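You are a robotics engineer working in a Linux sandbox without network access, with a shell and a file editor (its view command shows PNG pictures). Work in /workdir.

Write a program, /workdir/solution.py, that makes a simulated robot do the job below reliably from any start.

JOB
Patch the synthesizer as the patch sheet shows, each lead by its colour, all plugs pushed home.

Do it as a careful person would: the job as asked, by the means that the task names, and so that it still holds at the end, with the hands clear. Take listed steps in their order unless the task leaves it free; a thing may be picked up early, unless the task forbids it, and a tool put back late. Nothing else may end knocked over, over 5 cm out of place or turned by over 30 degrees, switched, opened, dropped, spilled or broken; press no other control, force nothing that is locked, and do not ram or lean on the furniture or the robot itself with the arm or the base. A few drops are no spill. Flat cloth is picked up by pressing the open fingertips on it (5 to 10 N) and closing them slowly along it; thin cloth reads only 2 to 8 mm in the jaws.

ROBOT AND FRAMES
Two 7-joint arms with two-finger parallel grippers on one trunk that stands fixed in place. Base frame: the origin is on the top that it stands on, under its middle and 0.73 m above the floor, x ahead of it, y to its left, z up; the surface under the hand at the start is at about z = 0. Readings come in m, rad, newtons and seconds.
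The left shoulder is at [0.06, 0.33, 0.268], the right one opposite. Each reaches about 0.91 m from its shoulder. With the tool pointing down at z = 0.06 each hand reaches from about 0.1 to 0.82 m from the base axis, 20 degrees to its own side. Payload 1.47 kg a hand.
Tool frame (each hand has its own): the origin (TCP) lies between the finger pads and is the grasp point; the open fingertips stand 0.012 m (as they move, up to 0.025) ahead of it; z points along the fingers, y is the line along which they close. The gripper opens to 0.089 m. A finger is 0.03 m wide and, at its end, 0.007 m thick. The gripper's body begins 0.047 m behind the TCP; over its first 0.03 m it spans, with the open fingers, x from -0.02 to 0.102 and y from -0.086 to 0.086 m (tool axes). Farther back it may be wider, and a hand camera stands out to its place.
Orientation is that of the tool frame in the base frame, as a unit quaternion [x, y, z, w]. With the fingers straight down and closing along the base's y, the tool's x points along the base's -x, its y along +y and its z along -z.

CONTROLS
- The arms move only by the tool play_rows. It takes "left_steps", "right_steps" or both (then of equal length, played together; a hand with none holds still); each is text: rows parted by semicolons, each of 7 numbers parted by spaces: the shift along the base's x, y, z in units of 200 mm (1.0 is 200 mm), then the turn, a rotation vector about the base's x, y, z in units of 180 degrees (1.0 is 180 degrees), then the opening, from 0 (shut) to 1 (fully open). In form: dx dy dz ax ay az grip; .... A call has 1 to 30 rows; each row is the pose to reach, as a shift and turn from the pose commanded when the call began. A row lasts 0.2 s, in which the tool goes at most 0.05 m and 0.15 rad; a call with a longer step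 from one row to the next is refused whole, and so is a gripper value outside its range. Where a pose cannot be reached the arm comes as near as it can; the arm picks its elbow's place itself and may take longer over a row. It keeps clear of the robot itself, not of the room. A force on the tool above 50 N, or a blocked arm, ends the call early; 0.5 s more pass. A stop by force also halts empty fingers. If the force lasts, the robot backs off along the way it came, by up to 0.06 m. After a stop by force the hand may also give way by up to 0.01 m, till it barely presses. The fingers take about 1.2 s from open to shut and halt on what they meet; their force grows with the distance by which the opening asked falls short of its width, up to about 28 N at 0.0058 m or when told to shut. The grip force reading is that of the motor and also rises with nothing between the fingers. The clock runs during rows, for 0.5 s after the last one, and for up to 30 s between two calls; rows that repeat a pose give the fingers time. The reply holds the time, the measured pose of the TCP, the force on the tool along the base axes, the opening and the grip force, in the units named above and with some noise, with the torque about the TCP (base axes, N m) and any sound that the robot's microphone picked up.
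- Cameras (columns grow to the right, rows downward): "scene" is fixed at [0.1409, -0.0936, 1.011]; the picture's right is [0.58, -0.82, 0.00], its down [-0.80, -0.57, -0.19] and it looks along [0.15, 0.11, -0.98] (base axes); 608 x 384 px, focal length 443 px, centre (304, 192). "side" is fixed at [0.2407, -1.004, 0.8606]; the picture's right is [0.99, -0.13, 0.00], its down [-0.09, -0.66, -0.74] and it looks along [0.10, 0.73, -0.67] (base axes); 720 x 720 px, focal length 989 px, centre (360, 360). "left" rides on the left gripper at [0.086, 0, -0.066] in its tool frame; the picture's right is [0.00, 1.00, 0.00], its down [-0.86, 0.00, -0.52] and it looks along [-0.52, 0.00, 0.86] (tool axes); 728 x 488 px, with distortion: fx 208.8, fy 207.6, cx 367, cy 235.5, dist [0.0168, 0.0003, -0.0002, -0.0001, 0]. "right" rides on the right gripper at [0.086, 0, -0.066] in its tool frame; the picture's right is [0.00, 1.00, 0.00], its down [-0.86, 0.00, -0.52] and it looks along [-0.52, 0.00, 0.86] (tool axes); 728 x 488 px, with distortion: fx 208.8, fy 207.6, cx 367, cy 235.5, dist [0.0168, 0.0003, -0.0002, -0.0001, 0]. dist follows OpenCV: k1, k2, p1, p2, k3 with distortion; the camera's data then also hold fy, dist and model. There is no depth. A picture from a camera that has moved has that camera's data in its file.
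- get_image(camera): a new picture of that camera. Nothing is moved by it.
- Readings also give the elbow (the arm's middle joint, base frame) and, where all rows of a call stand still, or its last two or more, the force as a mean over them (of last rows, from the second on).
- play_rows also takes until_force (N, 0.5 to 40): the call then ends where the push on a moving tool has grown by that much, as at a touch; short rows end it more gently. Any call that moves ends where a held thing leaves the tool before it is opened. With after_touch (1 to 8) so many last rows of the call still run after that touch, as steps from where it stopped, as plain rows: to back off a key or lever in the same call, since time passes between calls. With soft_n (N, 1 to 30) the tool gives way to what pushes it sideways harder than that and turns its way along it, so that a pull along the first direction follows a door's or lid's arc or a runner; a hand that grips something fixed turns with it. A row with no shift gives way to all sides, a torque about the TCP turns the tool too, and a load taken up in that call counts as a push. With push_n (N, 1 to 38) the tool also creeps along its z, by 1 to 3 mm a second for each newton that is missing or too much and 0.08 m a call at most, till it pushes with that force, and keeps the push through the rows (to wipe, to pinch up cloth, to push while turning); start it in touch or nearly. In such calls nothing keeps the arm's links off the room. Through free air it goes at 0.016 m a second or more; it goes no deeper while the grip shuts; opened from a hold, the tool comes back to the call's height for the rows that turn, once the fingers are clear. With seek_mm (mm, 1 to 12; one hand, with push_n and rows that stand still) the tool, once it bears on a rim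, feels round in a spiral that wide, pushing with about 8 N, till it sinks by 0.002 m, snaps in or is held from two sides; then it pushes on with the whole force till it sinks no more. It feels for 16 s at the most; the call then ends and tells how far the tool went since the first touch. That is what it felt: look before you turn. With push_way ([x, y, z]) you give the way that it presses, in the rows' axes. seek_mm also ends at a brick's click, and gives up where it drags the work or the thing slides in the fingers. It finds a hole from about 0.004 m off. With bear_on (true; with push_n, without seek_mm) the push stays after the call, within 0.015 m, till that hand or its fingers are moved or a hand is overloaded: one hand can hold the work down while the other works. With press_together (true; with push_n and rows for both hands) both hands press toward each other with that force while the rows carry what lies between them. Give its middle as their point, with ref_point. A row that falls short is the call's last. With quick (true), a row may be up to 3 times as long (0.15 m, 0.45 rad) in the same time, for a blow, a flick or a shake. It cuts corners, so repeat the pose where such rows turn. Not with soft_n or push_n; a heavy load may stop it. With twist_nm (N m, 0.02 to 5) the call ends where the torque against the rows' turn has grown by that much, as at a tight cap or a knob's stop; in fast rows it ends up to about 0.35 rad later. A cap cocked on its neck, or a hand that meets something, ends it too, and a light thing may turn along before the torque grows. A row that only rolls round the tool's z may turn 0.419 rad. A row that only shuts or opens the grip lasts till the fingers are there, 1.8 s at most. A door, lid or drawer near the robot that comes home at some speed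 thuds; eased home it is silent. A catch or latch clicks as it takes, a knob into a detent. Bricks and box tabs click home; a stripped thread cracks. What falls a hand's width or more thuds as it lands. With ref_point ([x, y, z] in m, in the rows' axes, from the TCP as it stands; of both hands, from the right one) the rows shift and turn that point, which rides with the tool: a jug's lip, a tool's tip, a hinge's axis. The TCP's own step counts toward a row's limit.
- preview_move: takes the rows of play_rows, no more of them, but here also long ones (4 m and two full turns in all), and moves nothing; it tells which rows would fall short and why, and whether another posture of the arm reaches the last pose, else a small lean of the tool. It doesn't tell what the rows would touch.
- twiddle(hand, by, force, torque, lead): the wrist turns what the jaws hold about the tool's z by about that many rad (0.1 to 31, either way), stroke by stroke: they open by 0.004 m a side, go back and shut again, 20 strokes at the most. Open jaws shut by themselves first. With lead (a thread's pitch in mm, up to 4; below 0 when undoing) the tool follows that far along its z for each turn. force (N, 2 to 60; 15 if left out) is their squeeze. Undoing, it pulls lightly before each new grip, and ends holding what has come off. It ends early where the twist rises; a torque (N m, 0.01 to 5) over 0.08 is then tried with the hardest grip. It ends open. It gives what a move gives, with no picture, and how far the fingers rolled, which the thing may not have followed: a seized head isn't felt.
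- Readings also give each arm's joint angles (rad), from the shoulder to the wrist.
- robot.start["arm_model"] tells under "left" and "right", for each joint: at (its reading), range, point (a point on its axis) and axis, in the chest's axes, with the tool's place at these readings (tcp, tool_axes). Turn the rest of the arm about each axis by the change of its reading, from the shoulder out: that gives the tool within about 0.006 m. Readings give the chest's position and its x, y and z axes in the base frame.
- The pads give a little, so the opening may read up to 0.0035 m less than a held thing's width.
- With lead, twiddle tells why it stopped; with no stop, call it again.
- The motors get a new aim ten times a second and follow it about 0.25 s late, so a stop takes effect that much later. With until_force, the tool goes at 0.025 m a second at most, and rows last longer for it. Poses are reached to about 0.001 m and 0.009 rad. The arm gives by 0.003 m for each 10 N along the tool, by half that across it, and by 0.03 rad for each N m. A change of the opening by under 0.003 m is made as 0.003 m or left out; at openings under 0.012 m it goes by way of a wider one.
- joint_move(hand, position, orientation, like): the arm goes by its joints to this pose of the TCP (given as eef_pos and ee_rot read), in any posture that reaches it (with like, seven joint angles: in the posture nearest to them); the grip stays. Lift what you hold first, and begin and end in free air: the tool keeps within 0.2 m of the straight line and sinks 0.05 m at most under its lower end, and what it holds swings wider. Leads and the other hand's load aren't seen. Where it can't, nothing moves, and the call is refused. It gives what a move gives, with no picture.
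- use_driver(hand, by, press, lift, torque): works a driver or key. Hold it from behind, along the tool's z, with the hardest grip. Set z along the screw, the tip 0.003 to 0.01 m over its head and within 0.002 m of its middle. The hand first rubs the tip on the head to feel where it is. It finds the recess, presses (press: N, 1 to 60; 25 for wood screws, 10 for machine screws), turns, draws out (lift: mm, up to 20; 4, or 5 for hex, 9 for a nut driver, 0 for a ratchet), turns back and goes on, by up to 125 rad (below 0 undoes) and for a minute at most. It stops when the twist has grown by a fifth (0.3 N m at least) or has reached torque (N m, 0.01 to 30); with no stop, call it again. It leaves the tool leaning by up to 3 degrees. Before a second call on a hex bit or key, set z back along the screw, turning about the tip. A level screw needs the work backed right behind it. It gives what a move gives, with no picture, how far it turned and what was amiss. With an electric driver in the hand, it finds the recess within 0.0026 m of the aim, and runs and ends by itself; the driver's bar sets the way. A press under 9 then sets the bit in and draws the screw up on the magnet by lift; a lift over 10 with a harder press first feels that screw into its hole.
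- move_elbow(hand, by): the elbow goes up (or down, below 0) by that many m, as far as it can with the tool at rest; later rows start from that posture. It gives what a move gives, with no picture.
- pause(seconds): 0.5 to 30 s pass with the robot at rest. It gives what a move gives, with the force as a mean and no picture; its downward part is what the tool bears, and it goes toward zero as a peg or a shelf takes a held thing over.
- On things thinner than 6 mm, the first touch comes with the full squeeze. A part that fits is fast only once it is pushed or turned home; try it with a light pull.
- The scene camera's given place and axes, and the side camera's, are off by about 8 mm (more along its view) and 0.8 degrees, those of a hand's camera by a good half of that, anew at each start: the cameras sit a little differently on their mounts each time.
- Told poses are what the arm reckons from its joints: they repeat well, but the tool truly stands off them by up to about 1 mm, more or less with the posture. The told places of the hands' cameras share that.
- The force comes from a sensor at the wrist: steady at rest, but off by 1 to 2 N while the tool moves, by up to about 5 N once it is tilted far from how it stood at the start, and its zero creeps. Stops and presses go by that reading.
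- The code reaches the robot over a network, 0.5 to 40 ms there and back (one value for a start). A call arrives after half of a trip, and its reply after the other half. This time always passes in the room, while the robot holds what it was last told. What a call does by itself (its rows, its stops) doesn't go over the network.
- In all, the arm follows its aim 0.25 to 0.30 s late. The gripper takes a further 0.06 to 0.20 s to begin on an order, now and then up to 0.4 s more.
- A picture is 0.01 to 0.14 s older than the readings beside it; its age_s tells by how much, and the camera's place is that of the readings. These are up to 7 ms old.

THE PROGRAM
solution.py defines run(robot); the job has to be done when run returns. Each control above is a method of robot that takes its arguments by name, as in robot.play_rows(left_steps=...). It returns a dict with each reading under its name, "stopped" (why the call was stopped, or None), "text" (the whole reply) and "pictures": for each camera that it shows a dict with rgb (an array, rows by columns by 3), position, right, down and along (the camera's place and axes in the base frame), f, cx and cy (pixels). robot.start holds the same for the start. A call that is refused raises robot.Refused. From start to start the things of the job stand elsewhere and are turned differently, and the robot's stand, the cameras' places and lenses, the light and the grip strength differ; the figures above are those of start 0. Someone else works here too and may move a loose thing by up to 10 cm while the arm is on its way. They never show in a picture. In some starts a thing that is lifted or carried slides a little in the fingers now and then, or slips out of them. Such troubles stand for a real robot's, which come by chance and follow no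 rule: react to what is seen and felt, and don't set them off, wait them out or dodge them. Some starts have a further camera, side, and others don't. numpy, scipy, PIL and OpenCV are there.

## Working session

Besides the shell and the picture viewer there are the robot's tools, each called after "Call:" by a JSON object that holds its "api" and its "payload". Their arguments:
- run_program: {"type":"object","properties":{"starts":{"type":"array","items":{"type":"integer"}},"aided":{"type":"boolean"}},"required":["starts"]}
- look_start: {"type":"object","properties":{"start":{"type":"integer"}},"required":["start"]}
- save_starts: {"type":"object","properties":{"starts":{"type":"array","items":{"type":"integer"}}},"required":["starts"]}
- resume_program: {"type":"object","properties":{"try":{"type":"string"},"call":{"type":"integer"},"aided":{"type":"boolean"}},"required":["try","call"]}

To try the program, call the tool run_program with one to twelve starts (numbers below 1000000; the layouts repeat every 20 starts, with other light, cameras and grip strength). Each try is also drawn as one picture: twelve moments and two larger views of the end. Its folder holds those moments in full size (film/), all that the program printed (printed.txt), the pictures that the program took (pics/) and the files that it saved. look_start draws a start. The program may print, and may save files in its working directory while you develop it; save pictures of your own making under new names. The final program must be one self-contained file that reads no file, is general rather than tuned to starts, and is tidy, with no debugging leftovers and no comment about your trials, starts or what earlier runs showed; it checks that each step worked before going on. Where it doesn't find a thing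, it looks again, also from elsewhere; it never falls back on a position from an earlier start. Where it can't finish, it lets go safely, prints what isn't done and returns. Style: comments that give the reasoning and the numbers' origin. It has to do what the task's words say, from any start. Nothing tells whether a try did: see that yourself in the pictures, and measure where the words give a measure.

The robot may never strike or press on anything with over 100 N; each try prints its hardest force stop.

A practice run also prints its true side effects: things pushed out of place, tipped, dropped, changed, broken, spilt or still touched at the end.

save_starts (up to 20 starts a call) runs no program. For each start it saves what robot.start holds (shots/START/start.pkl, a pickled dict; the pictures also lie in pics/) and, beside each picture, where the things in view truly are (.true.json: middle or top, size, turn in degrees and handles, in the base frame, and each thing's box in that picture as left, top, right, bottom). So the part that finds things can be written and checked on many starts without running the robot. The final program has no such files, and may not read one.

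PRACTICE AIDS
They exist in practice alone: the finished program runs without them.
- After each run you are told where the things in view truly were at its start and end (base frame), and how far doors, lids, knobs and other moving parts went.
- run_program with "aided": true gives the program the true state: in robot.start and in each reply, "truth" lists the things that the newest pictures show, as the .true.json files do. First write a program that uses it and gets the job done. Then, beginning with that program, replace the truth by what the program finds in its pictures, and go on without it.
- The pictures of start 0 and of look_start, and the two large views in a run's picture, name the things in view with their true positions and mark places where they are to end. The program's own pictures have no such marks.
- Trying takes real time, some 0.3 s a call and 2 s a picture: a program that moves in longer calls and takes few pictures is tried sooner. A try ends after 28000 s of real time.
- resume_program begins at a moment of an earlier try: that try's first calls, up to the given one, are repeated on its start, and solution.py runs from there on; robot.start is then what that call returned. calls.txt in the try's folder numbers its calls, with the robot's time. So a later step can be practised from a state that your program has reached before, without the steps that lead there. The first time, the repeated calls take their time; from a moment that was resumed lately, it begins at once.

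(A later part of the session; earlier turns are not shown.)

Call:
{"api": "run_program", "payload": {"starts": [562,582,570,567,566,560,569,573,576,565,561,568]}}

```text
start 562: the program ran to its end; ended at 1706 s after 865 calls; force stops 0; side effects: none; picture: runs/046_start562/film.png
truly, at the start (base frame, m): yellow synthesizer lead middle [0.414, -0.296, 0.013]; yellow synthesizer plug middle [0.273, -0.274, 0.017], turned -90.0 degrees; yellow synthesizer plug middle [0.274, -0.318, 0.017], turned -90.0 degrees; green synthesizer lead middle [0.41, 0.229, 0.013]; green synthesizer plug middle [0.269, 0.251, 0.017], turned -90.0 degrees; green synthesizer plug middle [0.27, 0.207, 0.017], turned -90.0 degrees; red synthesizer lead middle [0.415, -0.39, 0.013]; red synthesizer plug middle [0.274, -0.369, 0.017], turned -90.0 degrees; red synthesizer plug middle [0.274, -0.413, 0.017], turned -90.0 degrees; blue synthesizer lead middle [0.411, 0.135, 0.013]; blue synthesizer plug middle [0.27, 0.156, 0.017], turned -90.0 degrees; blue synthesizer plug middle [0.27, 0.112, 0.017], turned -90.0 degrees; desktop synthesizer middle [0.368, -0.081, 0.045], turned -90.0 degrees; synthesizer kit board middle [0.368, -0.081, 0.005], turned -90.0 degrees; patch sheet middle [0.649, -0.054, 0.133], turned -90.0 degrees
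truly, at the end (base frame, m): yellow synthesizer lead middle [0.285, -0.086, 0.166]; yellow synthesizer plug middle [0.362, -0.005, 0.076], turned -98.0 degrees; yellow synthesizer plug middle [0.309, -0.205, 0.076], turned -153.0 degrees; green synthesizer lead middle [0.281, -0.165, 0.107]; green synthesizer plug middle [0.364, -0.205, 0.076], turned 83.0 degrees; green synthesizer plug middle [0.308, -0.106, 0.076], turned -113.0 degrees; red synthesizer lead middle [0.37, -0.022, 0.112]; red synthesizer plug middle [0.363, -0.105, 0.076], turned 105.0 degrees; red synthesizer plug middle [0.308, 0.044, 0.076], turned 19.0 degrees; blue synthesizer lead middle [0.39, -0.042, 0.117]; blue synthesizer plug middle [0.362, 0.045, 0.076], turned -155.0 degrees; blue synthesizer plug middle [0.308, -0.056, 0.076], turned -50.0 degrees
The right hand is held back on its way up.
The right hand is held back on its way up.
Looking for the yellow lead: the robot refused a move: it found no way there; nothing moved.
The left hand is held back on its way up.
All four leads are patched.

start 582: the program ran to its end; ended at 1746 s after 895 calls; force stops 0; side effects: none; picture: runs/046_start582/film.png
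truly, at the start (base frame, m): yellow synthesizer lead middle [0.414, -0.296, 0.013]; yellow synthesizer plug middle [0.273, -0.274, 0.017], turned -90.0 degrees; yellow synthesizer plug middle [0.274, -0.318, 0.017], turned -90.0 degrees; green synthesizer lead middle [0.41, 0.229, 0.013]; green synthesizer plug middle [0.269, 0.251, 0.017], turned -90.0 degrees; green synthesizer plug middle [0.27, 0.207, 0.017], turned -90.0 degrees; red synthesizer lead middle [0.415, -0.39, 0.013]; red synthesizer plug middle [0.274, -0.369, 0.017], turned -90.0 degrees; red synthesizer plug middle [0.274, -0.413, 0.017], turned -90.0 degrees; blue synthesizer lead middle [0.411, 0.135, 0.013]; blue synthesizer plug middle [0.27, 0.156, 0.017], turned -90.0 degrees; blue synthesizer plug middle [0.27, 0.112, 0.017], turned -90.0 degrees; patch sheet middle [0.649, -0.054, 0.133], turned -90.0 degrees; desktop synthesizer middle [0.368, -0.081, 0.045], turned -90.0 degrees; synthesizer kit board middle [0.368, -0.081, 0.005], turned -90.0 degrees
truly, at the end (base frame, m): yellow synthesizer lead middle [0.392, -0.115, 0.156]; yellow synthesizer plug middle [0.362, -0.005, 0.076], turned -142.0 degrees; yellow synthesizer plug middle [0.309, -0.205, 0.076], turned -154.0 degrees; green synthesizer lead middle [0.394, -0.111, 0.159]; green synthesizer plug middle [0.364, -0.205, 0.076], turned 50.0 degrees; green synthesizer plug middle [0.308, -0.106, 0.076], turned -115.0 degrees; red synthesizer lead middle [0.369, -0.007, 0.118]; red synthesizer plug middle [0.363, -0.105, 0.076], turned 107.0 degrees; red synthesizer plug middle [0.307, 0.044, 0.076], turned 24.0 degrees; blue synthesizer lead middle [0.381, -0.042, 0.124]; blue synthesizer plug middle [0.362, 0.045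, 0.076], turned -153.0 degrees; blue synthesizer plug middle [0.308, -0.056, 0.076], turned 118.0 degrees
Trouble: the robot refused a move: it found no way there; nothing moved.
A cord has tugged at the hand.
Trouble: the yellow plug could not be drawn out.
A cord has tugged at the hand.
Trouble: the yellow plug could not be drawn out.
All four leads are patched.

start 570: the program ran to its end; ended at 1534 s after 784 calls; force stops 0; side effects: none; picture: runs/046_start570/film.png
truly, at the start (base frame, m): yellow synthesizer lead middle [0.364, -0.238, 0.013]; yellow synthesizer plug middle [0.224, -0.216, 0.017], turned -90.0 degrees; yellow synthesizer plug middle [0.224, -0.26, 0.017], turned -90.0 degrees; green synthesizer lead middle [0.364, 0.287, 0.013]; green synthesizer plug middle [0.224, 0.309, 0.017], turned -90.0 degrees; green synthesizer plug middle [0.224, 0.265, 0.017], turned -90.0 degrees; red synthesizer lead middle [0.364, -0.333, 0.013]; red synthesizer plug middle [0.224, -0.311, 0.017], turned -90.0 degrees; red synthesizer plug middle [0.224, -0.355, 0.017], turned -90.0 degrees; blue synthesizer lead middle [0.364, 0.192, 0.013]; blue synthesizer plug middle [0.224, 0.214, 0.017], turned -90.0 degrees; blue synthesizer plug middle [0.224, 0.17, 0.017], turned -90.0 degrees; desktop synthesizer middle [0.319, -0.023, 0.045], turned -90.0 degrees; synthesizer kit board middle [0.319, -0.023, 0.005], turned -90.0 degrees; patch sheet middle [0.595, -0.023, 0.133], turned -90.0 degrees
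truly, at the end (base frame, m): yellow synthesizer lead middle [0.332, -0.066, 0.158]; yellow synthesizer plug middle [0.314, 0.052, 0.076], turned 111.0 degrees; yellow synthesizer plug middle [0.26, -0.148, 0.076], turned -131.0 degrees; green synthesizer lead middle [0.347, -0.084, 0.158]; green synthesizer plug middle [0.314, -0.148, 0.076], turned -136.0 degrees; green synthesizer plug middle [0.26, -0.048, 0.076], turned -28.0 degrees; red synthesizer lead middle [0.344, 0.057, 0.135]; red synthesizer plug middle [0.315, -0.048, 0.076], turned -88.0 degrees; red synthesizer plug middle [0.26, 0.102, 0.076], turned 28.0 degrees; blue synthesizer lead middle [0.328, 0.072, 0.134]; blue synthesizer plug middle [0.314, 0.102, 0.076], turned 105.0 degrees; blue synthesizer plug middle [0.26, 0.002, 0.076], turned 125.0 degrees
All four leads are patched.

start 567: the program ran to its end; ended at 1529 s after 782 calls; force stops 0; side effects: none; picture: runs/046_start567/film.png
truly, at the start (base frame, m): yellow synthesizer lead middle [0.408, -0.218, 0.013]; yellow synthesizer plug middle [0.267, -0.203, 0.017], turned -87.0 degrees; yellow synthesizer plug middle [0.269, -0.247, 0.017], turned -87.0 degrees; green synthesizer lead middle [0.382, 0.306, 0.013]; green synthesizer plug middle [0.241, 0.322, 0.017], turned -87.0 degrees; green synthesizer plug middle [0.243, 0.278, 0.017], turned -87.0 degrees; red synthesizer lead middle [0.413, -0.312, 0.013]; red synthesizer plug middle [0.271, -0.298, 0.017], turned -87.0 degrees; red synthesizer plug middle [0.273, -0.342, 0.017], turned -87.0 degrees; blue synthesizer lead middle [0.387, 0.212, 0.013]; blue synthesizer plug middle [0.245, 0.227, 0.017], turned -87.0 degrees; blue synthesizer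 plug middle [0.248, 0.183, 0.017], turned -87.0 degrees; desktop synthesizer middle [0.353, -0.005, 0.045], turned -87.0 degrees; synthesizer kit board middle [0.353, -0.005, 0.005], turned -87.0 degrees; patch sheet middle [0.645, -0.012, 0.133], turned -90.0 degrees
truly, at the end (base frame, m): yellow synthesizer lead middle [0.38, -0.043, 0.138]; yellow synthesizer plug middle [0.344, 0.069, 0.076], turned 120.0 degrees; yellow synthesizer plug middle [0.299, -0.133, 0.076], turned -120.0 degrees; green synthesizer lead middle [0.39, -0.083, 0.119]; green synthesizer plug middle [0.354, -0.131, 0.076], turned -144.0 degrees; green synthesizer plug middle [0.295, -0.033, 0.076], turned -36.0 degrees; red synthesizer lead middle [0.366, 0.072, 0.112]; red synthesizer plug middle [0.349, -0.03, 0.076], turned -83.0 degrees; red synthesizer plug middle [0.287, 0.116, 0.076], turned 17.0 degrees; blue synthesizer lead middle [0.385, 0.041, 0.139]; blue synthesizer plug middle [0.292, 0.017, 0.076], turned -99.0 degrees; blue synthesizer plug middle [0.342, 0.119, 0.076], turned -16.0 degrees
Trouble: the right hand did not close on the plug.
The left hand is held back on its way up.
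All four leads are patched.

start 566: the program ran to its end; ended at 1491 s after 739 calls; force stops 0; side effects: none; picture: runs/046_start566/film.png
truly, at the start (base frame, m): yellow synthesizer lead middle [0.412, -0.227, 0.013]; yellow synthesizer plug middle [0.272, -0.205, 0.017], turned -90.0 degrees; yellow synthesizer plug middle [0.272, -0.249, 0.017], turned -90.0 degrees; green synthesizer lead middle [0.409, 0.298, 0.013]; green synthesizer plug middle [0.268, 0.32, 0.017], turned -90.0 degrees; green synthesizer plug middle [0.268, 0.276, 0.017], turned -90.0 degrees; red synthesizer lead middle [0.413, -0.321, 0.013]; red synthesizer plug middle [0.272, -0.3, 0.017], turned -90.0 degrees; red synthesizer plug middle [0.273, -0.344, 0.017], turned -90.0 degrees; blue synthesizer lead middle [0.409, 0.204, 0.013]; blue synthesizer plug middle [0.269, 0.225, 0.017], turned -90.0 degrees; blue synthesizer plug middle [0.269, 0.181, 0.017], turned -90.0 degrees; desktop synthesizer middle [0.366, -0.012, 0.045], turned -90.0 degrees; synthesizer kit board middle [0.366, -0.012, 0.005], turned -90.0 degrees; patch sheet middle [0.645, -0.023, 0.133], turned -90.0 degrees
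truly, at the end (base frame, m): yellow synthesizer lead middle [0.377, -0.045, 0.133]; yellow synthesizer plug middle [0.361, 0.063, 0.076], turned 94.0 degrees; yellow synthesizer plug middle [0.307, -0.137, 0.076], turned -121.0 degrees; green synthesizer lead middle [0.372, -0.138, 0.125]; green synthesizer plug middle [0.362, -0.137, 0.076], turned -139.0 degrees; green synthesizer plug middle [0.307, -0.037, 0.076], turned -36.0 degrees; red synthesizer lead middle [0.382, 0.064, 0.13]; red synthesizer plug middle [0.361, -0.037, 0.076], turned -85.0 degrees; red synthesizer plug middle [0.305, 0.113, 0.076], turned 18.0 degrees; blue synthesizer lead middle [0.398, 0.037, 0.13]; blue synthesizer plug middle [0.306, 0.013, 0.076], turned -92.0 degrees; blue synthesizer plug middle [0.36, 0.113, 0.076], turned -19.0 degrees
A cord has tugged at the hand.
Trouble: the yellow plug could not be drawn out.
All four leads are patched.

start 560: the program ran to its end; ended at 3913 s after 2460 calls; force stops 1, the hardest at 65 N; side effects: none; picture: runs/046_start560/film.png
truly, at the start (base frame, m): yellow synthesizer lead middle [0.414, -0.238, 0.013]; yellow synthesizer plug middle [0.274, -0.216, 0.017], turned -90.0 degrees; yellow synthesizer plug middle [0.274, -0.26, 0.017], turned -90.0 degrees; green synthesizer lead middle [0.414, 0.287, 0.013]; green synthesizer plug middle [0.274, 0.309, 0.017], turned -90.0 degrees; green synthesizer plug middle [0.274, 0.265, 0.017], turned -90.0 degrees; red synthesizer lead middle [0.414, -0.333, 0.013]; red synthesizer plug middle [0.274, -0.311, 0.017], turned -90.0 degrees; red synthesizer plug middle [0.274, -0.355, 0.017], turned -90.0 degrees; blue synthesizer lead middle [0.414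, 0.192, 0.013]; blue synthesizer plug middle [0.274, 0.214, 0.017], turned -90.0 degrees; blue synthesizer plug middle [0.274, 0.17, 0.017], turned -90.0 degrees; desktop synthesizer middle [0.369, -0.023, 0.045], turned -90.0 degrees; synthesizer kit board middle [0.369, -0.023, 0.005], turned -90.0 degrees; patch sheet middle [0.65, -0.046, 0.133], turned -91.0 degrees
truly, at the end (base frame, m): yellow synthesizer lead middle [0.43, -0.073, 0.139]; yellow synthesizer plug middle [0.38, 0.033, 0.076], turned 148.0 degrees; yellow synthesizer plug middle [0.372, -0.174, 0.076], turned -108.0 degrees; green synthesizer lead middle [0.446, -0.058, 0.106]; green synthesizer plug middle [0.471, -0.073, 0.075], turned -66.0 degrees; green synthesizer plug middle [0.349, -0.077, 0.076], turned -24.0 degrees; red synthesizer lead middle [0.406, 0.043, 0.147]; red synthesizer plug middle [0.403, -0.064, 0.076], turned -82.0 degrees; red synthesizer plug middle [0.315, 0.069, 0.076], turned 27.0 degrees; blue synthesizer lead middle [0.425, 0.023, 0.135]; blue synthesizer plug middle [0.338, -0.028, 0.076], turned -83.0 degrees; blue synthesizer plug middle [0.369, 0.082, 0.076], turned 11.0 degrees
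Trouble: something is in the other hand's way.
Trouble: the right arm was stopped: stopped (right hand): the force on the tool passed its limit at 65 N (the readings are from after the stop); the commanded pose is now the measured one.
A cord has tugged at the hand.
A cord has tugged at the hand.
A cord has tugged at the hand.
Laying the green plug down: the cord is caught.
Trouble: the green plug is not where it was.
Trouble: no loose green plug is to be seen.
Trouble: no loose green plug is to be seen.
Trouble: no loose green plug is to be seen.
Trouble: no loose green plug is to be seen.
The left hand is held back on its way up.
The left hand is held back on its way up.
Trouble: the green plug is not where it was.
Trouble: the right hand did not close on the plug.
Trouble: no loose green plug is to be seen.
Trouble: the green plug is not where it was.
Trouble: the green plug is not where it was.
Trouble: no loose green plug is to be seen.
Trouble: the green plug is not where it was.
Trouble: the green plug is not where it was.
Trouble: no loose green plug is to be seen.
Trouble: no loose green plug is to be seen.
Trouble: no loose green plug is to be seen.
Trouble: no loose green plug is to be seen.
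Trouble: no loose green plug is to be seen.
Trouble: no loose green plug is to be seen.
Trouble: no loose green plug is to be seen.
Trouble: no loose green plug is to be seen.
Not done: no green plug is in the OUT jack 6.

start 569: the program ran to its end; ended at 1693 s after 840 calls; force stops 0; side effects: none; picture: runs/046_start569/film.png
truly, at the start (base frame, m): yellow synthesizer lead middle [0.363, -0.208, 0.013]; yellow synthesizer plug middle [0.222, -0.189, 0.017], turned -89.0 degrees; yellow synthesizer plug middle [0.223, -0.233, 0.017], turned -89.0 degrees; green synthesizer lead middle [0.353, 0.316, 0.013]; green synthesizer plug middle [0.212, 0.336, 0.017], turned -89.0 degrees; green synthesizer plug middle [0.213, 0.292, 0.017], turned -89.0 degrees; red synthesizer lead middle [0.365, -0.303, 0.013]; red synthesizer plug middle [0.224, -0.284, 0.017], turned -89.0 degrees; red synthesizer plug middle [0.225, -0.328, 0.017], turned -89.0 degrees; blue synthesizer lead middle [0.355, 0.222, 0.013]; blue synthesizer plug middle [0.214, 0.241, 0.017], turned -89.0 degrees; blue synthesizer plug middle [0.215, 0.197, 0.017], turned -89.0 degrees; desktop synthesizer middle [0.314, 0.006, 0.045], turned -89.0 degrees; synthesizer kit board middle [0.314, 0.006, 0.005], turned -89.0 degrees; patch sheet middle [0.595, 0.027, 0.133], turned -90.0 degrees
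truly, at the end (base frame, m): yellow synthesizer lead middle [0.325, -0.027, 0.131]; yellow synthesizer plug middle [0.308, 0.081, 0.076], turned 96.0 degrees; yellow synthesizer plug middle [0.257, -0.12, 0.076], turned -122.0 degrees; green synthesizer lead middle [0.35, -0.062, 0.121]; green synthesizer plug middle [0.312, -0.119, 0.076], turned -150.0 degrees; green synthesizer plug middle [0.255, -0.02, 0.076], turned -25.0 degrees; red synthesizer lead middle [0.334, 0.089, 0.125]; red synthesizer plug middle [0.31, -0.019, 0.076], turned -87.0 degrees; red synthesizer plug middle [0.252, 0.13, 0.076], turned 33.0 degrees; blue synthesizer lead middle [0.343, 0.049, 0.137]; blue synthesizer plug middle [0.307, 0.131, 0.076], turned 70.0 degrees; blue synthesizer plug middle [0.254, 0.03, 0.076], turned -27.0 degrees
Trouble: the plug slipped out of the grip.
Trouble: the left hand did not close on the plug.
All four leads are patched.

start 573: the program ran to its end; ended at 1435 s after 735 calls; force stops 0; side effects: none; picture: runs/046_start573/film.png
truly, at the start (base frame, m): yellow synthesizer lead middle [0.414, -0.238, 0.013]; yellow synthesizer plug middle [0.274, -0.216, 0.017], turned -90.0 degrees; yellow synthesizer plug middle [0.274, -0.26, 0.017], turned -90.0 degrees; green synthesizer lead middle [0.414, 0.287, 0.013]; green synthesizer plug middle [0.273, 0.309, 0.017], turned -90.0 degrees; green synthesizer plug middle [0.273, 0.265, 0.017], turned -90.0 degrees; red synthesizer lead middle [0.414, -0.333, 0.013]; red synthesizer plug middle [0.274, -0.311, 0.017], turned -90.0 degrees; red synthesizer plug middle [0.274, -0.355, 0.017], turned -90.0 degrees; blue synthesizer lead middle [0.414, 0.192, 0.013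]; blue synthesizer plug middle [0.273, 0.214, 0.017], turned -90.0 degrees; blue synthesizer plug middle [0.273, 0.17, 0.017], turned -90.0 degrees; desktop synthesizer middle [0.37, -0.023, 0.045], turned -90.0 degrees; synthesizer kit board middle [0.37, -0.023, 0.005], turned -90.0 degrees; patch sheet middle [0.645, -0.023, 0.133], turned -90.0 degrees
truly, at the end (base frame, m): yellow synthesizer lead middle [0.381, -0.057, 0.128]; yellow synthesizer plug middle [0.365, 0.052, 0.076], turned 96.0 degrees; yellow synthesizer plug middle [0.31, -0.148, 0.076], turned -122.0 degrees; green synthesizer lead middle [0.376, -0.149, 0.124]; green synthesizer plug middle [0.365, -0.148, 0.076], turned -136.0 degrees; green synthesizer plug middle [0.31, -0.048, 0.076], turned -38.0 degrees; red synthesizer lead middle [0.395, 0.046, 0.114]; red synthesizer plug middle [0.365, -0.048, 0.076], turned -94.0 degrees; red synthesizer plug middle [0.31, 0.102, 0.076], turned 18.0 degrees; blue synthesizer lead middle [0.4, 0.042, 0.116]; blue synthesizer plug middle [0.31, 0.002, 0.076], turned -96.0 degrees; blue synthesizer plug middle [0.365, 0.102, 0.076], turned 3.0 degrees
Trouble: the left hand did not close on the plug.
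All four leads are patched.

start 576: the program ran to its end; ended at 1602 s after 814 calls; force stops 0; side effects: pressed on casing1 with the arm or base; picture: runs/046_start576/film.png
truly, at the start (base frame, m): yellow synthesizer lead middle [0.414, -0.238, 0.013]; yellow synthesizer plug middle [0.274, -0.216, 0.017], turned -90.0 degrees; yellow synthesizer plug middle [0.274, -0.26, 0.017], turned -90.0 degrees; green synthesizer lead middle [0.414, 0.287, 0.013]; green synthesizer plug middle [0.273, 0.309, 0.017], turned -90.0 degrees; green synthesizer plug middle [0.273, 0.265, 0.017], turned -90.0 degrees; red synthesizer lead middle [0.414, -0.333, 0.013]; red synthesizer plug middle [0.274, -0.311, 0.017], turned -90.0 degrees; red synthesizer plug middle [0.274, -0.355, 0.017], turned -90.0 degrees; blue synthesizer lead middle [0.414, 0.192, 0.013]; blue synthesizer plug middle [0.273, 0.214, 0.017], turned -90.0 degrees; blue synthesizer plug middle [0.273, 0.17, 0.017], turned -90.0 degrees; desktop synthesizer middle [0.37, -0.023, 0.045], turned -90.0 degrees; synthesizer kit board middle [0.37, -0.023, 0.005], turned -90.0 degrees; patch sheet middle [0.645, -0.023, 0.133], turned -90.0 degrees
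truly, at the end (base frame, m): yellow synthesizer lead middle [0.354, -0.034, 0.141]; yellow synthesizer plug middle [0.365, 0.052, 0.076], turned -100.0 degrees; yellow synthesizer plug middle [0.31, -0.148, 0.076], turned -122.0 degrees; green synthesizer lead middle [0.392, -0.131, 0.12]; green synthesizer plug middle [0.365, -0.148, 0.076], turned -157.0 degrees; green synthesizer plug middle [0.31, -0.048, 0.076], turned -35.0 degrees; red synthesizer lead middle [0.384, 0.051, 0.106]; red synthesizer plug middle [0.365, -0.048, 0.076], turned -93.0 degrees; red synthesizer plug middle [0.31, 0.102, 0.076], turned 20.0 degrees; blue synthesizer lead middle [0.405, 0.028, 0.121]; blue synthesizer plug middle [0.31, 0.002, 0.076], turned -98.0 degrees; blue synthesizer plug middle [0.365, 0.102, 0.076], turned -11.0 degrees
An arm has touched something.
Trouble: the left arm was stopped: stopped (left hand): the arm was blocked (forearm on something outside); the commanded pose is now the measured one.
Trouble: the robot refused a move: it found no way there; nothing moved.
All four leads are patched.

start 565: the program ran to its end; ended at 8794 s after 5277 calls; force stops 0; side effects: modular was pushed out of place; picture: runs/046_start565/film.png
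truly, at the start (base frame, m): yellow synthesizer lead middle [0.364, -0.188, 0.013]; yellow synthesizer plug middle [0.224, -0.166, 0.017], turned -90.0 degrees; yellow synthesizer plug middle [0.224, -0.21, 0.017], turned -90.0 degrees; green synthesizer lead middle [0.364, 0.337, 0.013]; green synthesizer plug middle [0.223, 0.359, 0.017], turned -90.0 degrees; green synthesizer plug middle [0.223, 0.315, 0.017], turned -90.0 degrees; red synthesizer lead middle [0.364, -0.283, 0.013]; red synthesizer plug middle [0.224, -0.261, 0.017], turned -90.0 degrees; red synthesizer plug middle [0.224, -0.305, 0.017], turned -90.0 degrees; blue synthesizer lead middle [0.364, 0.242, 0.013]; blue synthesizer plug middle [0.223, 0.264, 0.017], turned -90.0 degrees; blue synthesizer plug middle [0.223, 0.22, 0.017], turned -90.0 degrees; desktop synthesizer middle [0.319, 0.027, 0.045], turned -90.0 degrees; patch sheet middle [0.593, 0.039, 0.133], turned -90.0 degrees; synthesizer kit board middle [0.319, 0.027, 0.005], turned -90.0 degrees
truly, at the end (base frame, m): yellow synthesizer lead middle [0.329, 0.273, 0.122]; yellow synthesizer plug middle [0.311, 0.174, 0.077], turned 139.0 degrees; yellow synthesizer plug middle [0.431, 0.343, 0.077], turned -87.0 degrees; green synthesizer lead middle [0.379, 0.376, 0.011]; green synthesizer plug middle [0.291, 0.521, 0.008], turned -135.0 degrees; green synthesizer plug middle [0.223, 0.322, 0.017], turned -88.0 degrees; red synthesizer lead middle [0.442, 0.365, 0.094]; red synthesizer plug middle [0.397, 0.249, 0.077], turned -121.0 degrees; red synthesizer plug middle [0.396, 0.409, 0.078], turned -2.0 degrees; blue synthesizer lead middle [0.366, 0.272, 0.012]; blue synthesizer plug middle [0.225, 0.274, 0.017],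 turned -85.0 degrees; blue synthesizer plug middle [0.227, 0.258, 0.018], turned -90.0 degrees
 finds no place to look from.
Trouble: the left hand did not close on the plug.
Trouble: the yellow plug is not where it was.
Trouble: the left hand did not close on the plug.
Trouble: the yellow plug is not where it was.
Trouble: the left hand did not close on the plug.
Trouble: the yellow plug is not where it was.
Trouble: the left hand did not close on the plug.
Trouble: the yellow plug is not where it was.
Trouble: the right hand did not close on the plug.
Looking for the red lead: the left hand finds no place to look from.
Trouble: the red plug is not where it was.
Looking for the red lead: the left hand finds no place to look from.
Trouble: a plug lies where no grip has room.
Trouble: a plug lies where no grip has room.
Looking for the red lead: the left hand finds no place to look from.
Trouble: the red plug is not where it was.
Trouble: the red plug is not where it was.
Trouble: the left hand did not close on the plug.
Trouble: the red plug is not where it was.
Trouble: no loose blue plug is to be seen.
Trouble: no loose blue plug is to be seen.
Trouble: the left hand did not close on the plug.
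Trouble: the blue plug is not where it was.
Trouble: the blue plug is not where it was.
Trouble: the blue plug is not where it was.
Trouble: the blue plug is not where it was.
Trouble: the left hand did not close on the plug.
Looking for the green lead: the left hand finds no place to look from.
Trouble: the left hand did not close on the plug.
Trouble: the left hand did not close on the plug.
Looking for the green lead: the left hand finds no place to look from.
Trouble: the left hand did not close on the plug.
Trouble: something lies under the fingers.
Trouble: something is in the hand's way.
Trouble: the yellow plug is not where it was.
A cord has tugged at the hand.
The left hand is held back on its way up.
The left hand is held back on its way up.
The left hand is held back on its way up.
The left hand is held back on its way up.
The left hand is held back on its way up.
The left hand is held back on its way up.
The left hand is held back on its way up.
Trouble: the yellow plug could not be drawn out.
Trouble: the yellow plug is not where it was.
Trouble: the yellow plug is not where it was.
Trouble: the yellow plug is not where it was.
Not done: no red plug is in the IN jack 1; no yellow plug is in the OUT jack 2; no green plug is in the OUT jack 6; no green plug is in the IN jack 4; no blue plug is in the OUT jack 1; no blue plug is in the IN jack 3.

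start 561: the program ran to its end; ended at 1394 s after 703 calls; force stops 0; side effects: none; picture: runs/046_start561/film.png
truly, at the start (base frame, m): yellow synthesizer lead middle [0.414, -0.188, 0.013]; yellow synthesizer plug middle [0.274, -0.166, 0.017], turned -90.0 degrees; yellow synthesizer plug middle [0.274, -0.21, 0.017], turned -90.0 degrees; green synthesizer lead middle [0.414, 0.337, 0.013]; green synthesizer plug middle [0.273, 0.359, 0.017], turned -90.0 degrees; green synthesizer plug middle [0.273, 0.315, 0.017], turned -90.0 degrees; red synthesizer lead middle [0.414, -0.283, 0.013]; red synthesizer plug middle [0.274, -0.261, 0.017], turned -90.0 degrees; red synthesizer plug middle [0.274, -0.305, 0.017], turned -90.0 degrees; blue synthesizer lead middle [0.414, 0.242, 0.013]; blue synthesizer plug middle [0.273, 0.264, 0.017], turned -90.0 degrees; blue synthesizer plug middle [0.273, 0.22, 0.017], turned -90.0 degrees; desktop synthesizer middle [0.369, 0.027, 0.045], turned -90.0 degrees; synthesizer kit board middle [0.369, 0.027, 0.005], turned -90.0 degrees; patch sheet middle [0.644, 0.012, 0.133], turned -90.0 degrees
truly, at the end (base frame, m): yellow synthesizer lead middle [0.391, -0.012, 0.14]; yellow synthesizer plug middle [0.365, 0.102, 0.076], turned 99.0 degrees; yellow synthesizer plug middle [0.31, -0.098, 0.078], turned -125.0 degrees; green synthesizer lead middle [0.403, -0.044, 0.119]; green synthesizer plug middle [0.365, -0.098, 0.076], turned -145.0 degrees; green synthesizer plug middle [0.31, 0.002, 0.076], turned -36.0 degrees; red synthesizer lead middle [0.391, 0.097, 0.111]; red synthesizer plug middle [0.365, 0.002, 0.076], turned -78.0 degrees; red synthesizer plug middle [0.31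, 0.152, 0.076], turned 8.0 degrees; blue synthesizer lead middle [0.397, 0.107, 0.111]; blue synthesizer plug middle [0.31, 0.052, 0.076], turned -71.0 degrees; blue synthesizer plug middle [0.365, 0.152, 0.076], turned 68.0 degrees
All four leads are patched.

start 568: the program ran to its end; ended at 1434 s after 704 calls; force stops 0; side effects: none; picture: runs/046_start568/film.png
truly, at the start (base frame, m): yellow synthesizer lead middle [0.414, -0.238, 0.013]; yellow synthesizer plug middle [0.274, -0.216, 0.017], turned -90.0 degrees; yellow synthesizer plug middle [0.274, -0.26, 0.017], turned -90.0 degrees; green synthesizer lead middle [0.414, 0.287, 0.013]; green synthesizer plug middle [0.273, 0.309, 0.017], turned -90.0 degrees; green synthesizer plug middle [0.273, 0.265, 0.017], turned -90.0 degrees; red synthesizer lead middle [0.414, -0.333, 0.013]; red synthesizer plug middle [0.274, -0.311, 0.017], turned -90.0 degrees; red synthesizer plug middle [0.274, -0.355, 0.017], turned -90.0 degrees; blue synthesizer lead middle [0.414, 0.192, 0.013]; blue synthesizer plug middle [0.273, 0.214, 0.017], turned -90.0 degrees; blue synthesizer plug middle [0.273, 0.17, 0.017], turned -90.0 degrees; desktop synthesizer middle [0.37, -0.023, 0.045], turned -90.0 degrees; synthesizer kit board middle [0.37, -0.023, 0.005], turned -90.0 degrees; patch sheet middle [0.643, -0.004, 0.133], turned -90.0 degrees
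truly, at the end (base frame, m): yellow synthesizer lead middle [0.39, -0.061, 0.137]; yellow synthesizer plug middle [0.364, 0.052, 0.076], turned 99.0 degrees; yellow synthesizer plug middle [0.31, -0.148, 0.076], turned -121.0 degrees; green synthesizer lead middle [0.404, -0.1, 0.121]; green synthesizer plug middle [0.364, -0.148, 0.076], turned -134.0 degrees; green synthesizer plug middle [0.31, -0.048, 0.076], turned -38.0 degrees; red synthesizer lead middle [0.394, 0.046, 0.135]; red synthesizer plug middle [0.364, -0.048, 0.076], turned -94.0 degrees; red synthesizer plug middle [0.31, 0.102, 0.076], turned 19.0 degrees; blue synthesizer lead middle [0.403, 0.025, 0.134]; blue synthesizer plug middle [0.31, 0.002, 0.076], turned -92.0 degrees; blue synthesizer plug middle [0.364, 0.102, 0.076], turned -17.0 degrees
All four leads are patched.
```

```bash
cd /workdir && for s in 560 565 576 561; do ./sm 046_start$s | cut -c1-330 | head -14; done
```

```text
== 046_start560
0@72 red d-r OUT3 s ssnap 
1@175 red g-r regrip IN0 s ssnap 
2@338 green d-l IN3 s ssnap 
3@465 green g-l regrip "Trouble: something is in the other hand's way." lay_down 
4@611 green g-l regrip  t742 the force on the tool passed its limit at 65 N (the readings are from after the stop) "Trouble: the right arm was stopped: stopped (right hand): the force on the tool passed its limit at 65 N" lay_down "A cord has tugged at the hand." "A cord has tugged at the hand." "A cord has tugged at the hand." 
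5@773 green synth 49 False SYNTH MOVED 50 [ 0.0325 -0.0149  0.    ] 0.2287829 g-r "Trouble: the green plug is not where it was." 
6@840 green "Trouble: no loose green plug is to be seen." 
7@965 green "Trouble: no loose green plug is to be seen." 
8@1097 green "Trouble: no loose green plug is to be seen." 
9@1246 green "Trouble: no loose green plug is to be seen." 
10@1389 blue d-l IN2 s ssnap 
11@1511 blue g-l regrip OUT0 s x push_home snap "The left hand is held back on its way up." "The left hand is held back on its way up." 
12@1708 yellow d-r IN5 s ssnap 
== 046_start565"Trouble: the cameras could not be calibrated." synth 25 False "Trouble: the cameras could not be calibrated." synth 29 False synth 31 False 
0@178 red d-r OUT3 s x push_home snap 
1@307 red g-r regrip IN0 s x push_home snap 
2@501 blue d-l  t601 the held thing left the tool "Trouble: the left hand did not close on the plug." 
3@615 blue "Trouble: no loose blue plug is to be seen." 
4@769 blue g-r "Trouble: the blue plug is not where it was." 
5@860 blue "Trouble: no loose blue plug is to be seen." 
6@1048 blue "Trouble: no loose blue plug is to be seen." 
7@1236 blue "Trouble: no loose blue plug is to be seen." 
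8@1423 green REFUSED "Looking for the green lead: the robot refused a move: it found no way there; nothing moved." g-l "Trouble: the green plug is not where it was." 
9@1537 green g-l "Trouble: the left hand did not close on the plug." 
10@1706 green g-l "Trouble: something is in the hand's way." 
11@1800 green d-l "Trouble: the left hand did not close on the plug." 
12@1926 green g-l "Trouble: the green plug is not where it was." 
== 046_start576
0@76 red d-r OUT3 s x push_home snap 
1@193 red g-r regrip IN0 s ssnap 
2@366 green d-l IN3 s ssnap 
3@490 green g-l regrip OUT5 s x push_home snap 
4@694 blue d-l IN2 s ssnap 
5@825 blue "An arm has touched something." the left forearm leant on something, up to 120 N t856 the arm was blocked (forearm on something outside) "Trouble: the left arm was stopped: stopped (left hand): the arm was blocked (forearm on something outsid" 
6@855 blue g-l draw_out 
7@932 blue g-l regrip OUT0 s x push_home snap 
8@1140 yellow d-r IN5 s ssnap 
9@1253 yellow g-l  t1305 the held thing left the tool draw_out 
10@1329 yellow g-l REFUSED "Trouble: the robot refused a move: it found no way there; nothing moved." 
11@1387 yellow g-l regrip OUT1 s ssnap inspect "All four leads are patched." END 
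== 046_start561
0@84 red d-r OUT3 s x push_home snap 
1@205 red g-r regrip IN0 s ssnap 
2@374 green d-l IN3 s ssnap 
3@485 green g-l regrip OUT5 s x push_home snap 
4@673 blue d-l IN2 s ssnap 
5@810 blue g-r regrip OUT0 s x push_home snap 
6@997 yellow d-r IN5 s ssnap 
7@1109 yellow g-l draw_out 
8@1181 yellow g-l regrip OUT1 s ssnap inspect "All four leads are patched." END 
```

View /workdir/runs/046_start565/film.png

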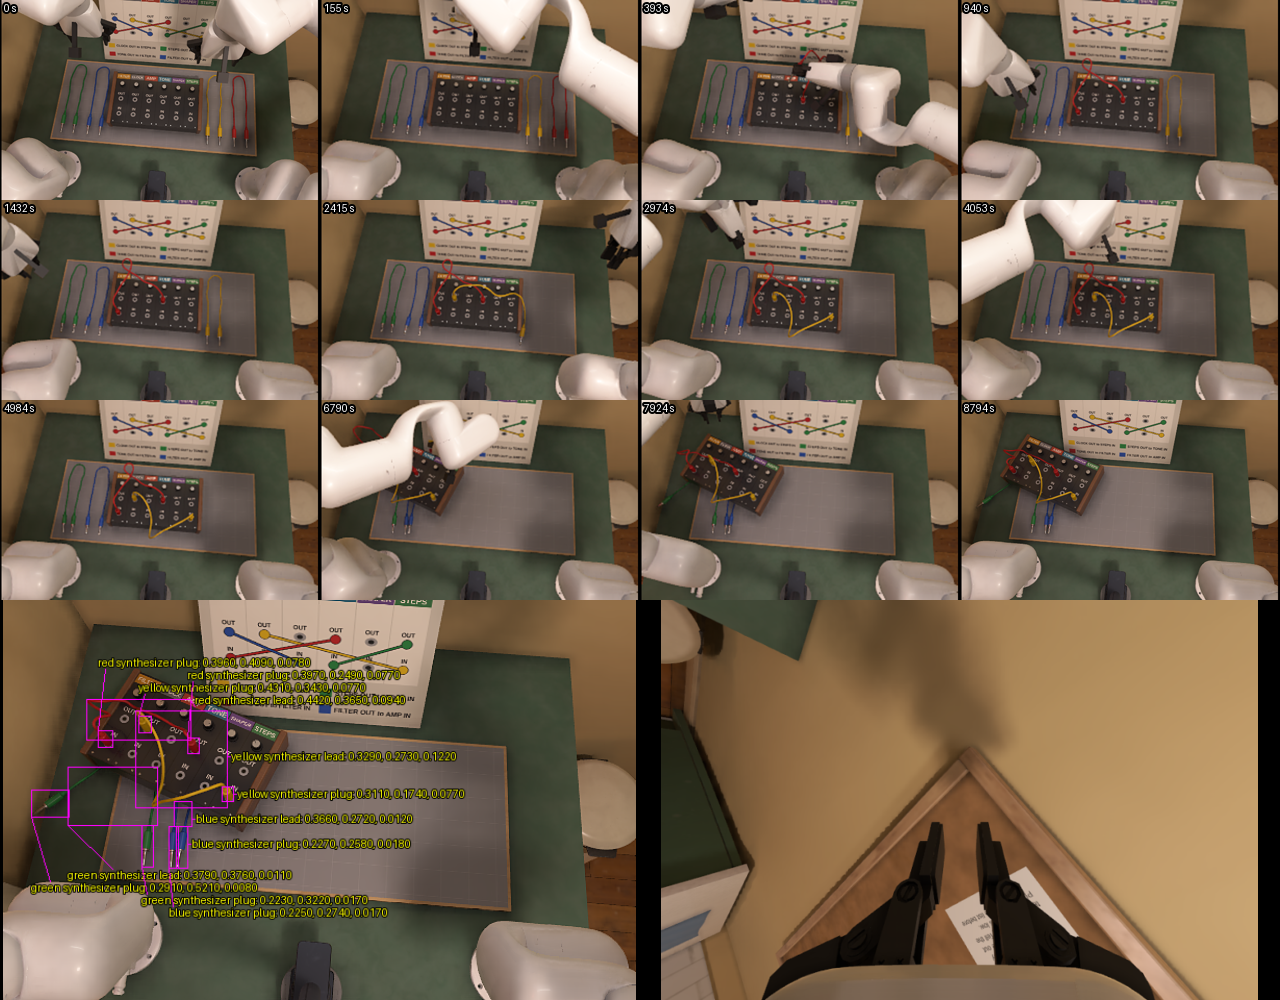

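```bash
cd /workdir && awk '/SNAP 0 /{exit} {print}' runs/046_start565/log.txt | sed -E "s/^\[ *[0-9]+\] *//; s/\['head pan.*//; s/F \[[^]]*\] w.*//" | cut -c1-330 | grep -v "^joint r" | head -120
```

```text
view 0 left [0.319 0.222 0.374]
view 1 right [ 0.28  -0.137  0.384]
play_ l #1 t2 [0.4065, 0.2215, 0.3082] q [ 0.65 -0.41 -0.28  2.2  -0.12  1.34 -2.73]  
play_ r #2 t4 [0.3672, -0.1368, 0.3174] q [ 1.09 -0.44 -0.43  2.17 -0.18  1.38 -2.4 ]  
calibrate
joint l #5 t8 [0.3262, 0.1581, 0.225] q [ 0.59 -0.52 -0.02  2.53 -0.01  1.13 -2.56] dq0.02 
view 2 left [0.238 0.158 0.291]
SYNTH MOVED 2 [-0.0121 -0.0518  0.    ] 0.006007818587187185
joint l #6 t10 [0.3257, 0.0278, 0.2256] q [ 0.83 -0.22  0.02  2.28  0.01  1.09 -2.3 ] dq0.02 
view 3 left [0.238 0.028 0.291]
joint l #7 t12 [0.3263, -0.1014, 0.2254] q [ 1.03  0.13 -0.02  1.9   0.    1.12 -2.13] dq0.02 
view 4 left [ 0.238 -0.101  0.291]
joint l #8 t14 [0.3664, 0.058, 0.207] q [ 1.43 -0.17 -0.86  2.24  0.29  1.11 -3.02] dq0.05 
view 5 left [0.303 0.106 0.283]
joint l #9 t16 [0.3667, 0.0578, 0.2282] q [ 1.41 -0.2  -0.83  2.21  0.26  1.16 -2.98] dq0.07 
joint l #10 t18 [0.2901, 0.038, 0.2096] q [ 1.4  -0.26 -0.44  2.32 -0.16  1.16 -2.08] dq0.02 
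joint l #11 t20 [0.2439, 0.0122, 0.223] q [ 1.35 -0.31 -0.01  2.43 -0.57  1.16 -1.18] dq0.01 
view 6 left [ 0.142 -0.024  0.236]
SYNTH MOVED 6 [-0.006  -0.0061  0.    ] 0.00043669943575153514
joint l #12 t21 [0.2931, 0.037, 0.2299] q [ 0.97 -0.26  0.02  2.3  -0.16  1.19 -1.04] dq0.02 
view 7 left [ 0.245 -0.047  0.279]
SYNTH MOVED 7 [ 0.0111 -0.005   0.    ] -0.0005370798961532976
joint l #13 t23 [0.5313, 0.1901, 0.4484] q [ 0.31 -0.39 -0.    2.05 -0.06  0.86 -1.91] dq0.01 
joint l #14 t24 [0.5604, 0.3308, 0.5734] q [-0.01 -0.45  0.01  1.94  0.01  0.71 -2.3 ] dq0.01 
view 8 right [ 0.239 -0.102  0.292]
SYNTH MOVED 8 [0.0091 0.0598 0.    ] -0.002880236431857496
view 9 right [0.239 0.028 0.292]
view 10 right [0.24  0.159 0.293]
view 11 right [ 0.303 -0.048  0.284]
view 12 right [0.142 0.08  0.238]
SYNTH MOVED 12 [-0.0066  0.0015  0.    ] -0.0004117546304755436
view 13 right [0.243 0.102 0.28 ]
SYNTH MOVED 13 [ 0.0036 -0.0046  0.    ] -0.0003062664150043242
<- calibrate TROUBLE the cameras could not be calibrated 
PRINT Trouble: the cameras could not be calibrated.
let_go
let_go
calibrate
joint l #29 t52 [0.3196, 0.1291, 0.2251] q [ 0.66 -0.49 -0.    2.51 -0.01  1.11 -2.47] dq0.01 
view 14 left [0.243 0.153 0.28 ]
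joint l #30 t54 [0.3205, -0.001, 0.2257] q [ 0.89 -0.15  0.01  2.22 -0.    1.08 -2.24] dq0.01 
view 15 left [0.244 0.023 0.281]
joint l #31 t55 [0.3206, -0.131, 0.2253] q [ 1.04  0.2   0.02  1.8  -0.01  1.15 -2.08] dq0.02 
view 16 left [ 0.243 -0.107  0.281]
joint l #32 t57 [0.3619, 0.0153, 0.2125] q [ 1.43 -0.08 -0.75  2.17  0.3   1.09 -2.9 ] dq0.05 
joint l #33 t58 [0.3609, 0.0283, 0.2071] q [ 1.4  -0.1  -0.78  2.21  0.35  1.1  -3.01] dq0.13 
view 17 left [0.311 0.091 0.264]
SYNTH MOVED 17 [0.0047 0.0007 0.    ] -0.0012804687473929916
joint l #34 t59 [0.36, 0.028, 0.2283] q [ 1.48 -0.14 -0.84  2.17  0.3   1.14 -2.96] dq0.06 
joint l #35 t61 [0.281, 0.0232, 0.2083] q [ 1.81 -0.23 -0.81  2.24 -0.17  1.23 -2.08] dq0.07 
joint l #36 t62 [0.2465, -0.0036, 0.2173] q [ 2.19 -0.3  -0.82  2.3  -0.66  1.31 -1.19] dq0.09 
joint l #37 t64 [0.2395, -0.0164, 0.2235] q [ 2.28 -0.32 -0.83  2.31 -0.77  1.32 -0.99] dq0.09 
view 18 left [ 0.143 -0.026  0.233]
SYNTH MOVED 18 [-0.0098  0.047   0.    ] 0.0015702412135617514
joint l #38 t66 [0.2712, 0.0068, 0.2359] q [ 1.37 -0.22 -0.2   2.25 -0.34  1.23 -1.  ] dq0.05 
joint l #39 t67 [0.287, 0.0082, 0.2297] q [ 1.02 -0.18  0.02  2.22 -0.16  1.2  -0.99] dq0.02 
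view 19 left [ 0.224 -0.053  0.271]
SYNTH MOVED 19 [-0.0114 -0.0113  0.    ] 3.2214147658463175e-05
joint l #40 t69 [0.5243, 0.1586, 0.4301] q [ 0.37 -0.35 -0.    2.04 -0.06  0.88 -1.83] dq0.01 
joint l #41 t71 [0.5602, 0.3293, 0.5717] q [-0.01 -0.45  0.01  1.95  0.01  0.7  -2.31] dq0.01 
view 20 right [ 0.229 -0.156  0.288]
SYNTH MOVED 20 [ 0.0168 -0.0358  0.    ] -0.0005217641081187829
view 21 right [ 0.228 -0.026  0.288]
view 22 right [0.228 0.105 0.288]
view 23 right [ 0.299 -0.1    0.272]
SYNTH MOVED 23 [ 0.005  -0.0013  0.    ] -0.001095686312461151
view 24 right [0.125 0.03  0.232]
SYNTH MOVED 24 [-0.0131  0.0038  0.    ] 0.0022372761985667696
view 25 right [0.215 0.066 0.275]
synth 25 False
<- calibrate TROUBLE the cameras could not be calibrated 
PRINT Trouble: the cameras could not be calibrated.
let_go
let_go
calibrate
joint l #55 t101 [0.3803, 0.1605, 0.2717] q [ 0.5  -0.52 -0.01  2.44 -0.01  1.06 -2.51] dq0.02 
joint l #56 t102 [0.3227, 0.1559, 0.2261] q [ 0.57 -0.53  0.02  2.54  0.    1.14 -2.56] dq0.02 
view 26 left [0.246 0.202 0.283]
SYNTH MOVED 26 [-0.0008 -0.0038  0.    ] 0.0007526644482531903
joint l #57 t104 [0.3232, 0.0255, 0.2258] q [ 0.85 -0.22  0.01  2.27 -0.    1.09 -2.28] dq0.01 
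view 27 left [0.246 0.072 0.282]
joint l #58 t106 [0.3228, -0.1042, 0.226] q [ 1.03  0.13 -0.    1.89  0.    1.12 -2.11] dq0.00 
view 28 left [ 0.246 -0.058  0.282]
joint l #59 t108 [0.3627, 0.0551, 0.2074] q [ 1.44 -0.18 -0.85  2.26  0.28  1.09 -3.  ] dq0.05 
view 29 left [0.319 0.138 0.257]
synth 29 False
joint l #60 t109 [0.3625, 0.0553, 0.2279] q [ 1.42 -0.22 -0.83  2.22  0.24  1.14 -2.96] dq0.08 
joint l #61 t111 [0.2874, 0.04, 0.2062] q [ 1.45 -0.25 -0.5   2.32 -0.16  1.17 -2.1 ] dq0.09 
joint l #62 t113 [0.2449, 0.0148, 0.2198] q [ 1.58 -0.3  -0.26  2.4  -0.58  1.2  -1.22] dq0.08 
joint l #63 t114 [0.2405, 0.0104, 0.2233] q [ 1.58 -0.31 -0.22  2.42 -0.63  1.2  -1.13] dq0.10 
view 30 left [0.136 0.022 0.234]
SYNTH MOVED 30 [-0.0142  0.0466  0.    ] -0.00044621030419165445
joint l #64 t116 [0.289, 0.0355, 0.2299] q [ 0.97 -0.26  0.02  2.3  -0.16  1.19 -1.03] dq0.03 
view 31 left [ 0.207 -0.015  0.272]
synth 31 False
joint l #65 t119 [0.5304, 0.188, 0.4475] q [ 0.31 -0.39 -0.    2.06 -0.06  0.85 -1.91] dq0.02 
joint l #66 t120 [0.5605, 0.3304, 0.5719] q [-0.01 -0.45  0.01  1.94  0.01  0.71 -2.31] dq0.01 
view 32 right [ 0.231 -0.104  0.288]
SYNTH MOVED 32 [ 0.0149 -0.0431  0.    ] 8.899180647613754e-06
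view 33 right [0.231 0.026 0.289]
view 34 right [0.232 0.156 0.288]
view 35 right [ 0.295 -0.051  0.281]
view 36 right [0.137 0.079 0.232]
view 37 right [0.238 0.103 0.276]
<- calibrate 47.6s (array([0.3193, 0.0261, 0.    ]), np.float64(-0.00016316695967413854), [(array([ 0.0501,  0.0054,  0.0145, -0.0118, -0.0039,  0.0041]), array([0.9056, 1.0227, 1.0894], dtype=float32)), (array([ 0.001 , -0.0054,  0.0016, -0.0003, -0.0034,  0.0009]), array([0.8625, 1.0329, 1.1461], dtype=float32))])
find_patch
view 38 right [0.34  0.027 0.393]
<- find_patch 4.1s (array([0.4983, 0.0371, 0.    ]), {'red': [('OUT', 3), ('IN', 0)], 'yellow': [('OUT', 1), ('IN', 5)], 'green': [('OUT', 5), ('IN', 3)], 'blue': [('OUT', 0), ('IN', 2)]})
survey
joint l #81 t149 [0.2923, 0.3497, 0.2194] q [-0.04 -0.88 -0.04  2.76 -0.03  1.27 -2.67] dq0.05 
view 39 left [0.202 0.356 0.275]
joint l #82 t150 [0.2621, 0.2928, 0.2207] q [ 0.39 -0.61 -0.02  2.58 -0.16  1.55 -1.8 ] dq0.01 
joint l #83 t152 [0.2506, 0.2735, 0.2279] q [ 0.55 -0.49  0.    2.5  -0.21  1.67 -1.43] dq0.01 
view 40 left [0.191 0.202 0.279]
<- fit_plug 0.4s ([39, 40], 'green', 'c[0.1994 0.3556 0.0636] ax[-0.999 -0.014  0.052]', [[1.0, 0.58], [1.0, 0.39]])
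<- fit_plug 0.1s ([39, 40], 'green', 'c[ 0.1991  0.403  -0.0034] ax[-0.999 -0.014  0.03 ]', [[1.0, 0.82], [1.0, 0.65]])
<- fit_plug 0.1s ([39, 40], 'green', 'c[0.2191 0.4022 0.0008] ax[ 0.867  0.206 -0.454]', [[1.0, 0.64], [1.0, 0.4]])
<- fit_plug 0.1s ([39, 40], 'green', 'c[ 0.2126  0.4089 -0.009 ] ax[ 0.969 -0.036  0.242]', [[1.0, 0.12], [1.0, 0.84]])
<- fit_plug 0.1s ([39, 40], 'green', 'c[ 0.2293  0.4036 -0.004 ] ax[ 0.915  0.215 -0.342]', [[1.0, 0.62], [1.0, 0.27]])
<- fit_plug 0.1s ([39, 40], 'green', 'c[ 0.2122  0.4089 -0.0109] ax[ 0.998  0.056 -0.027]', [[1.0, 0.25], [1.0, 0.72]])
```

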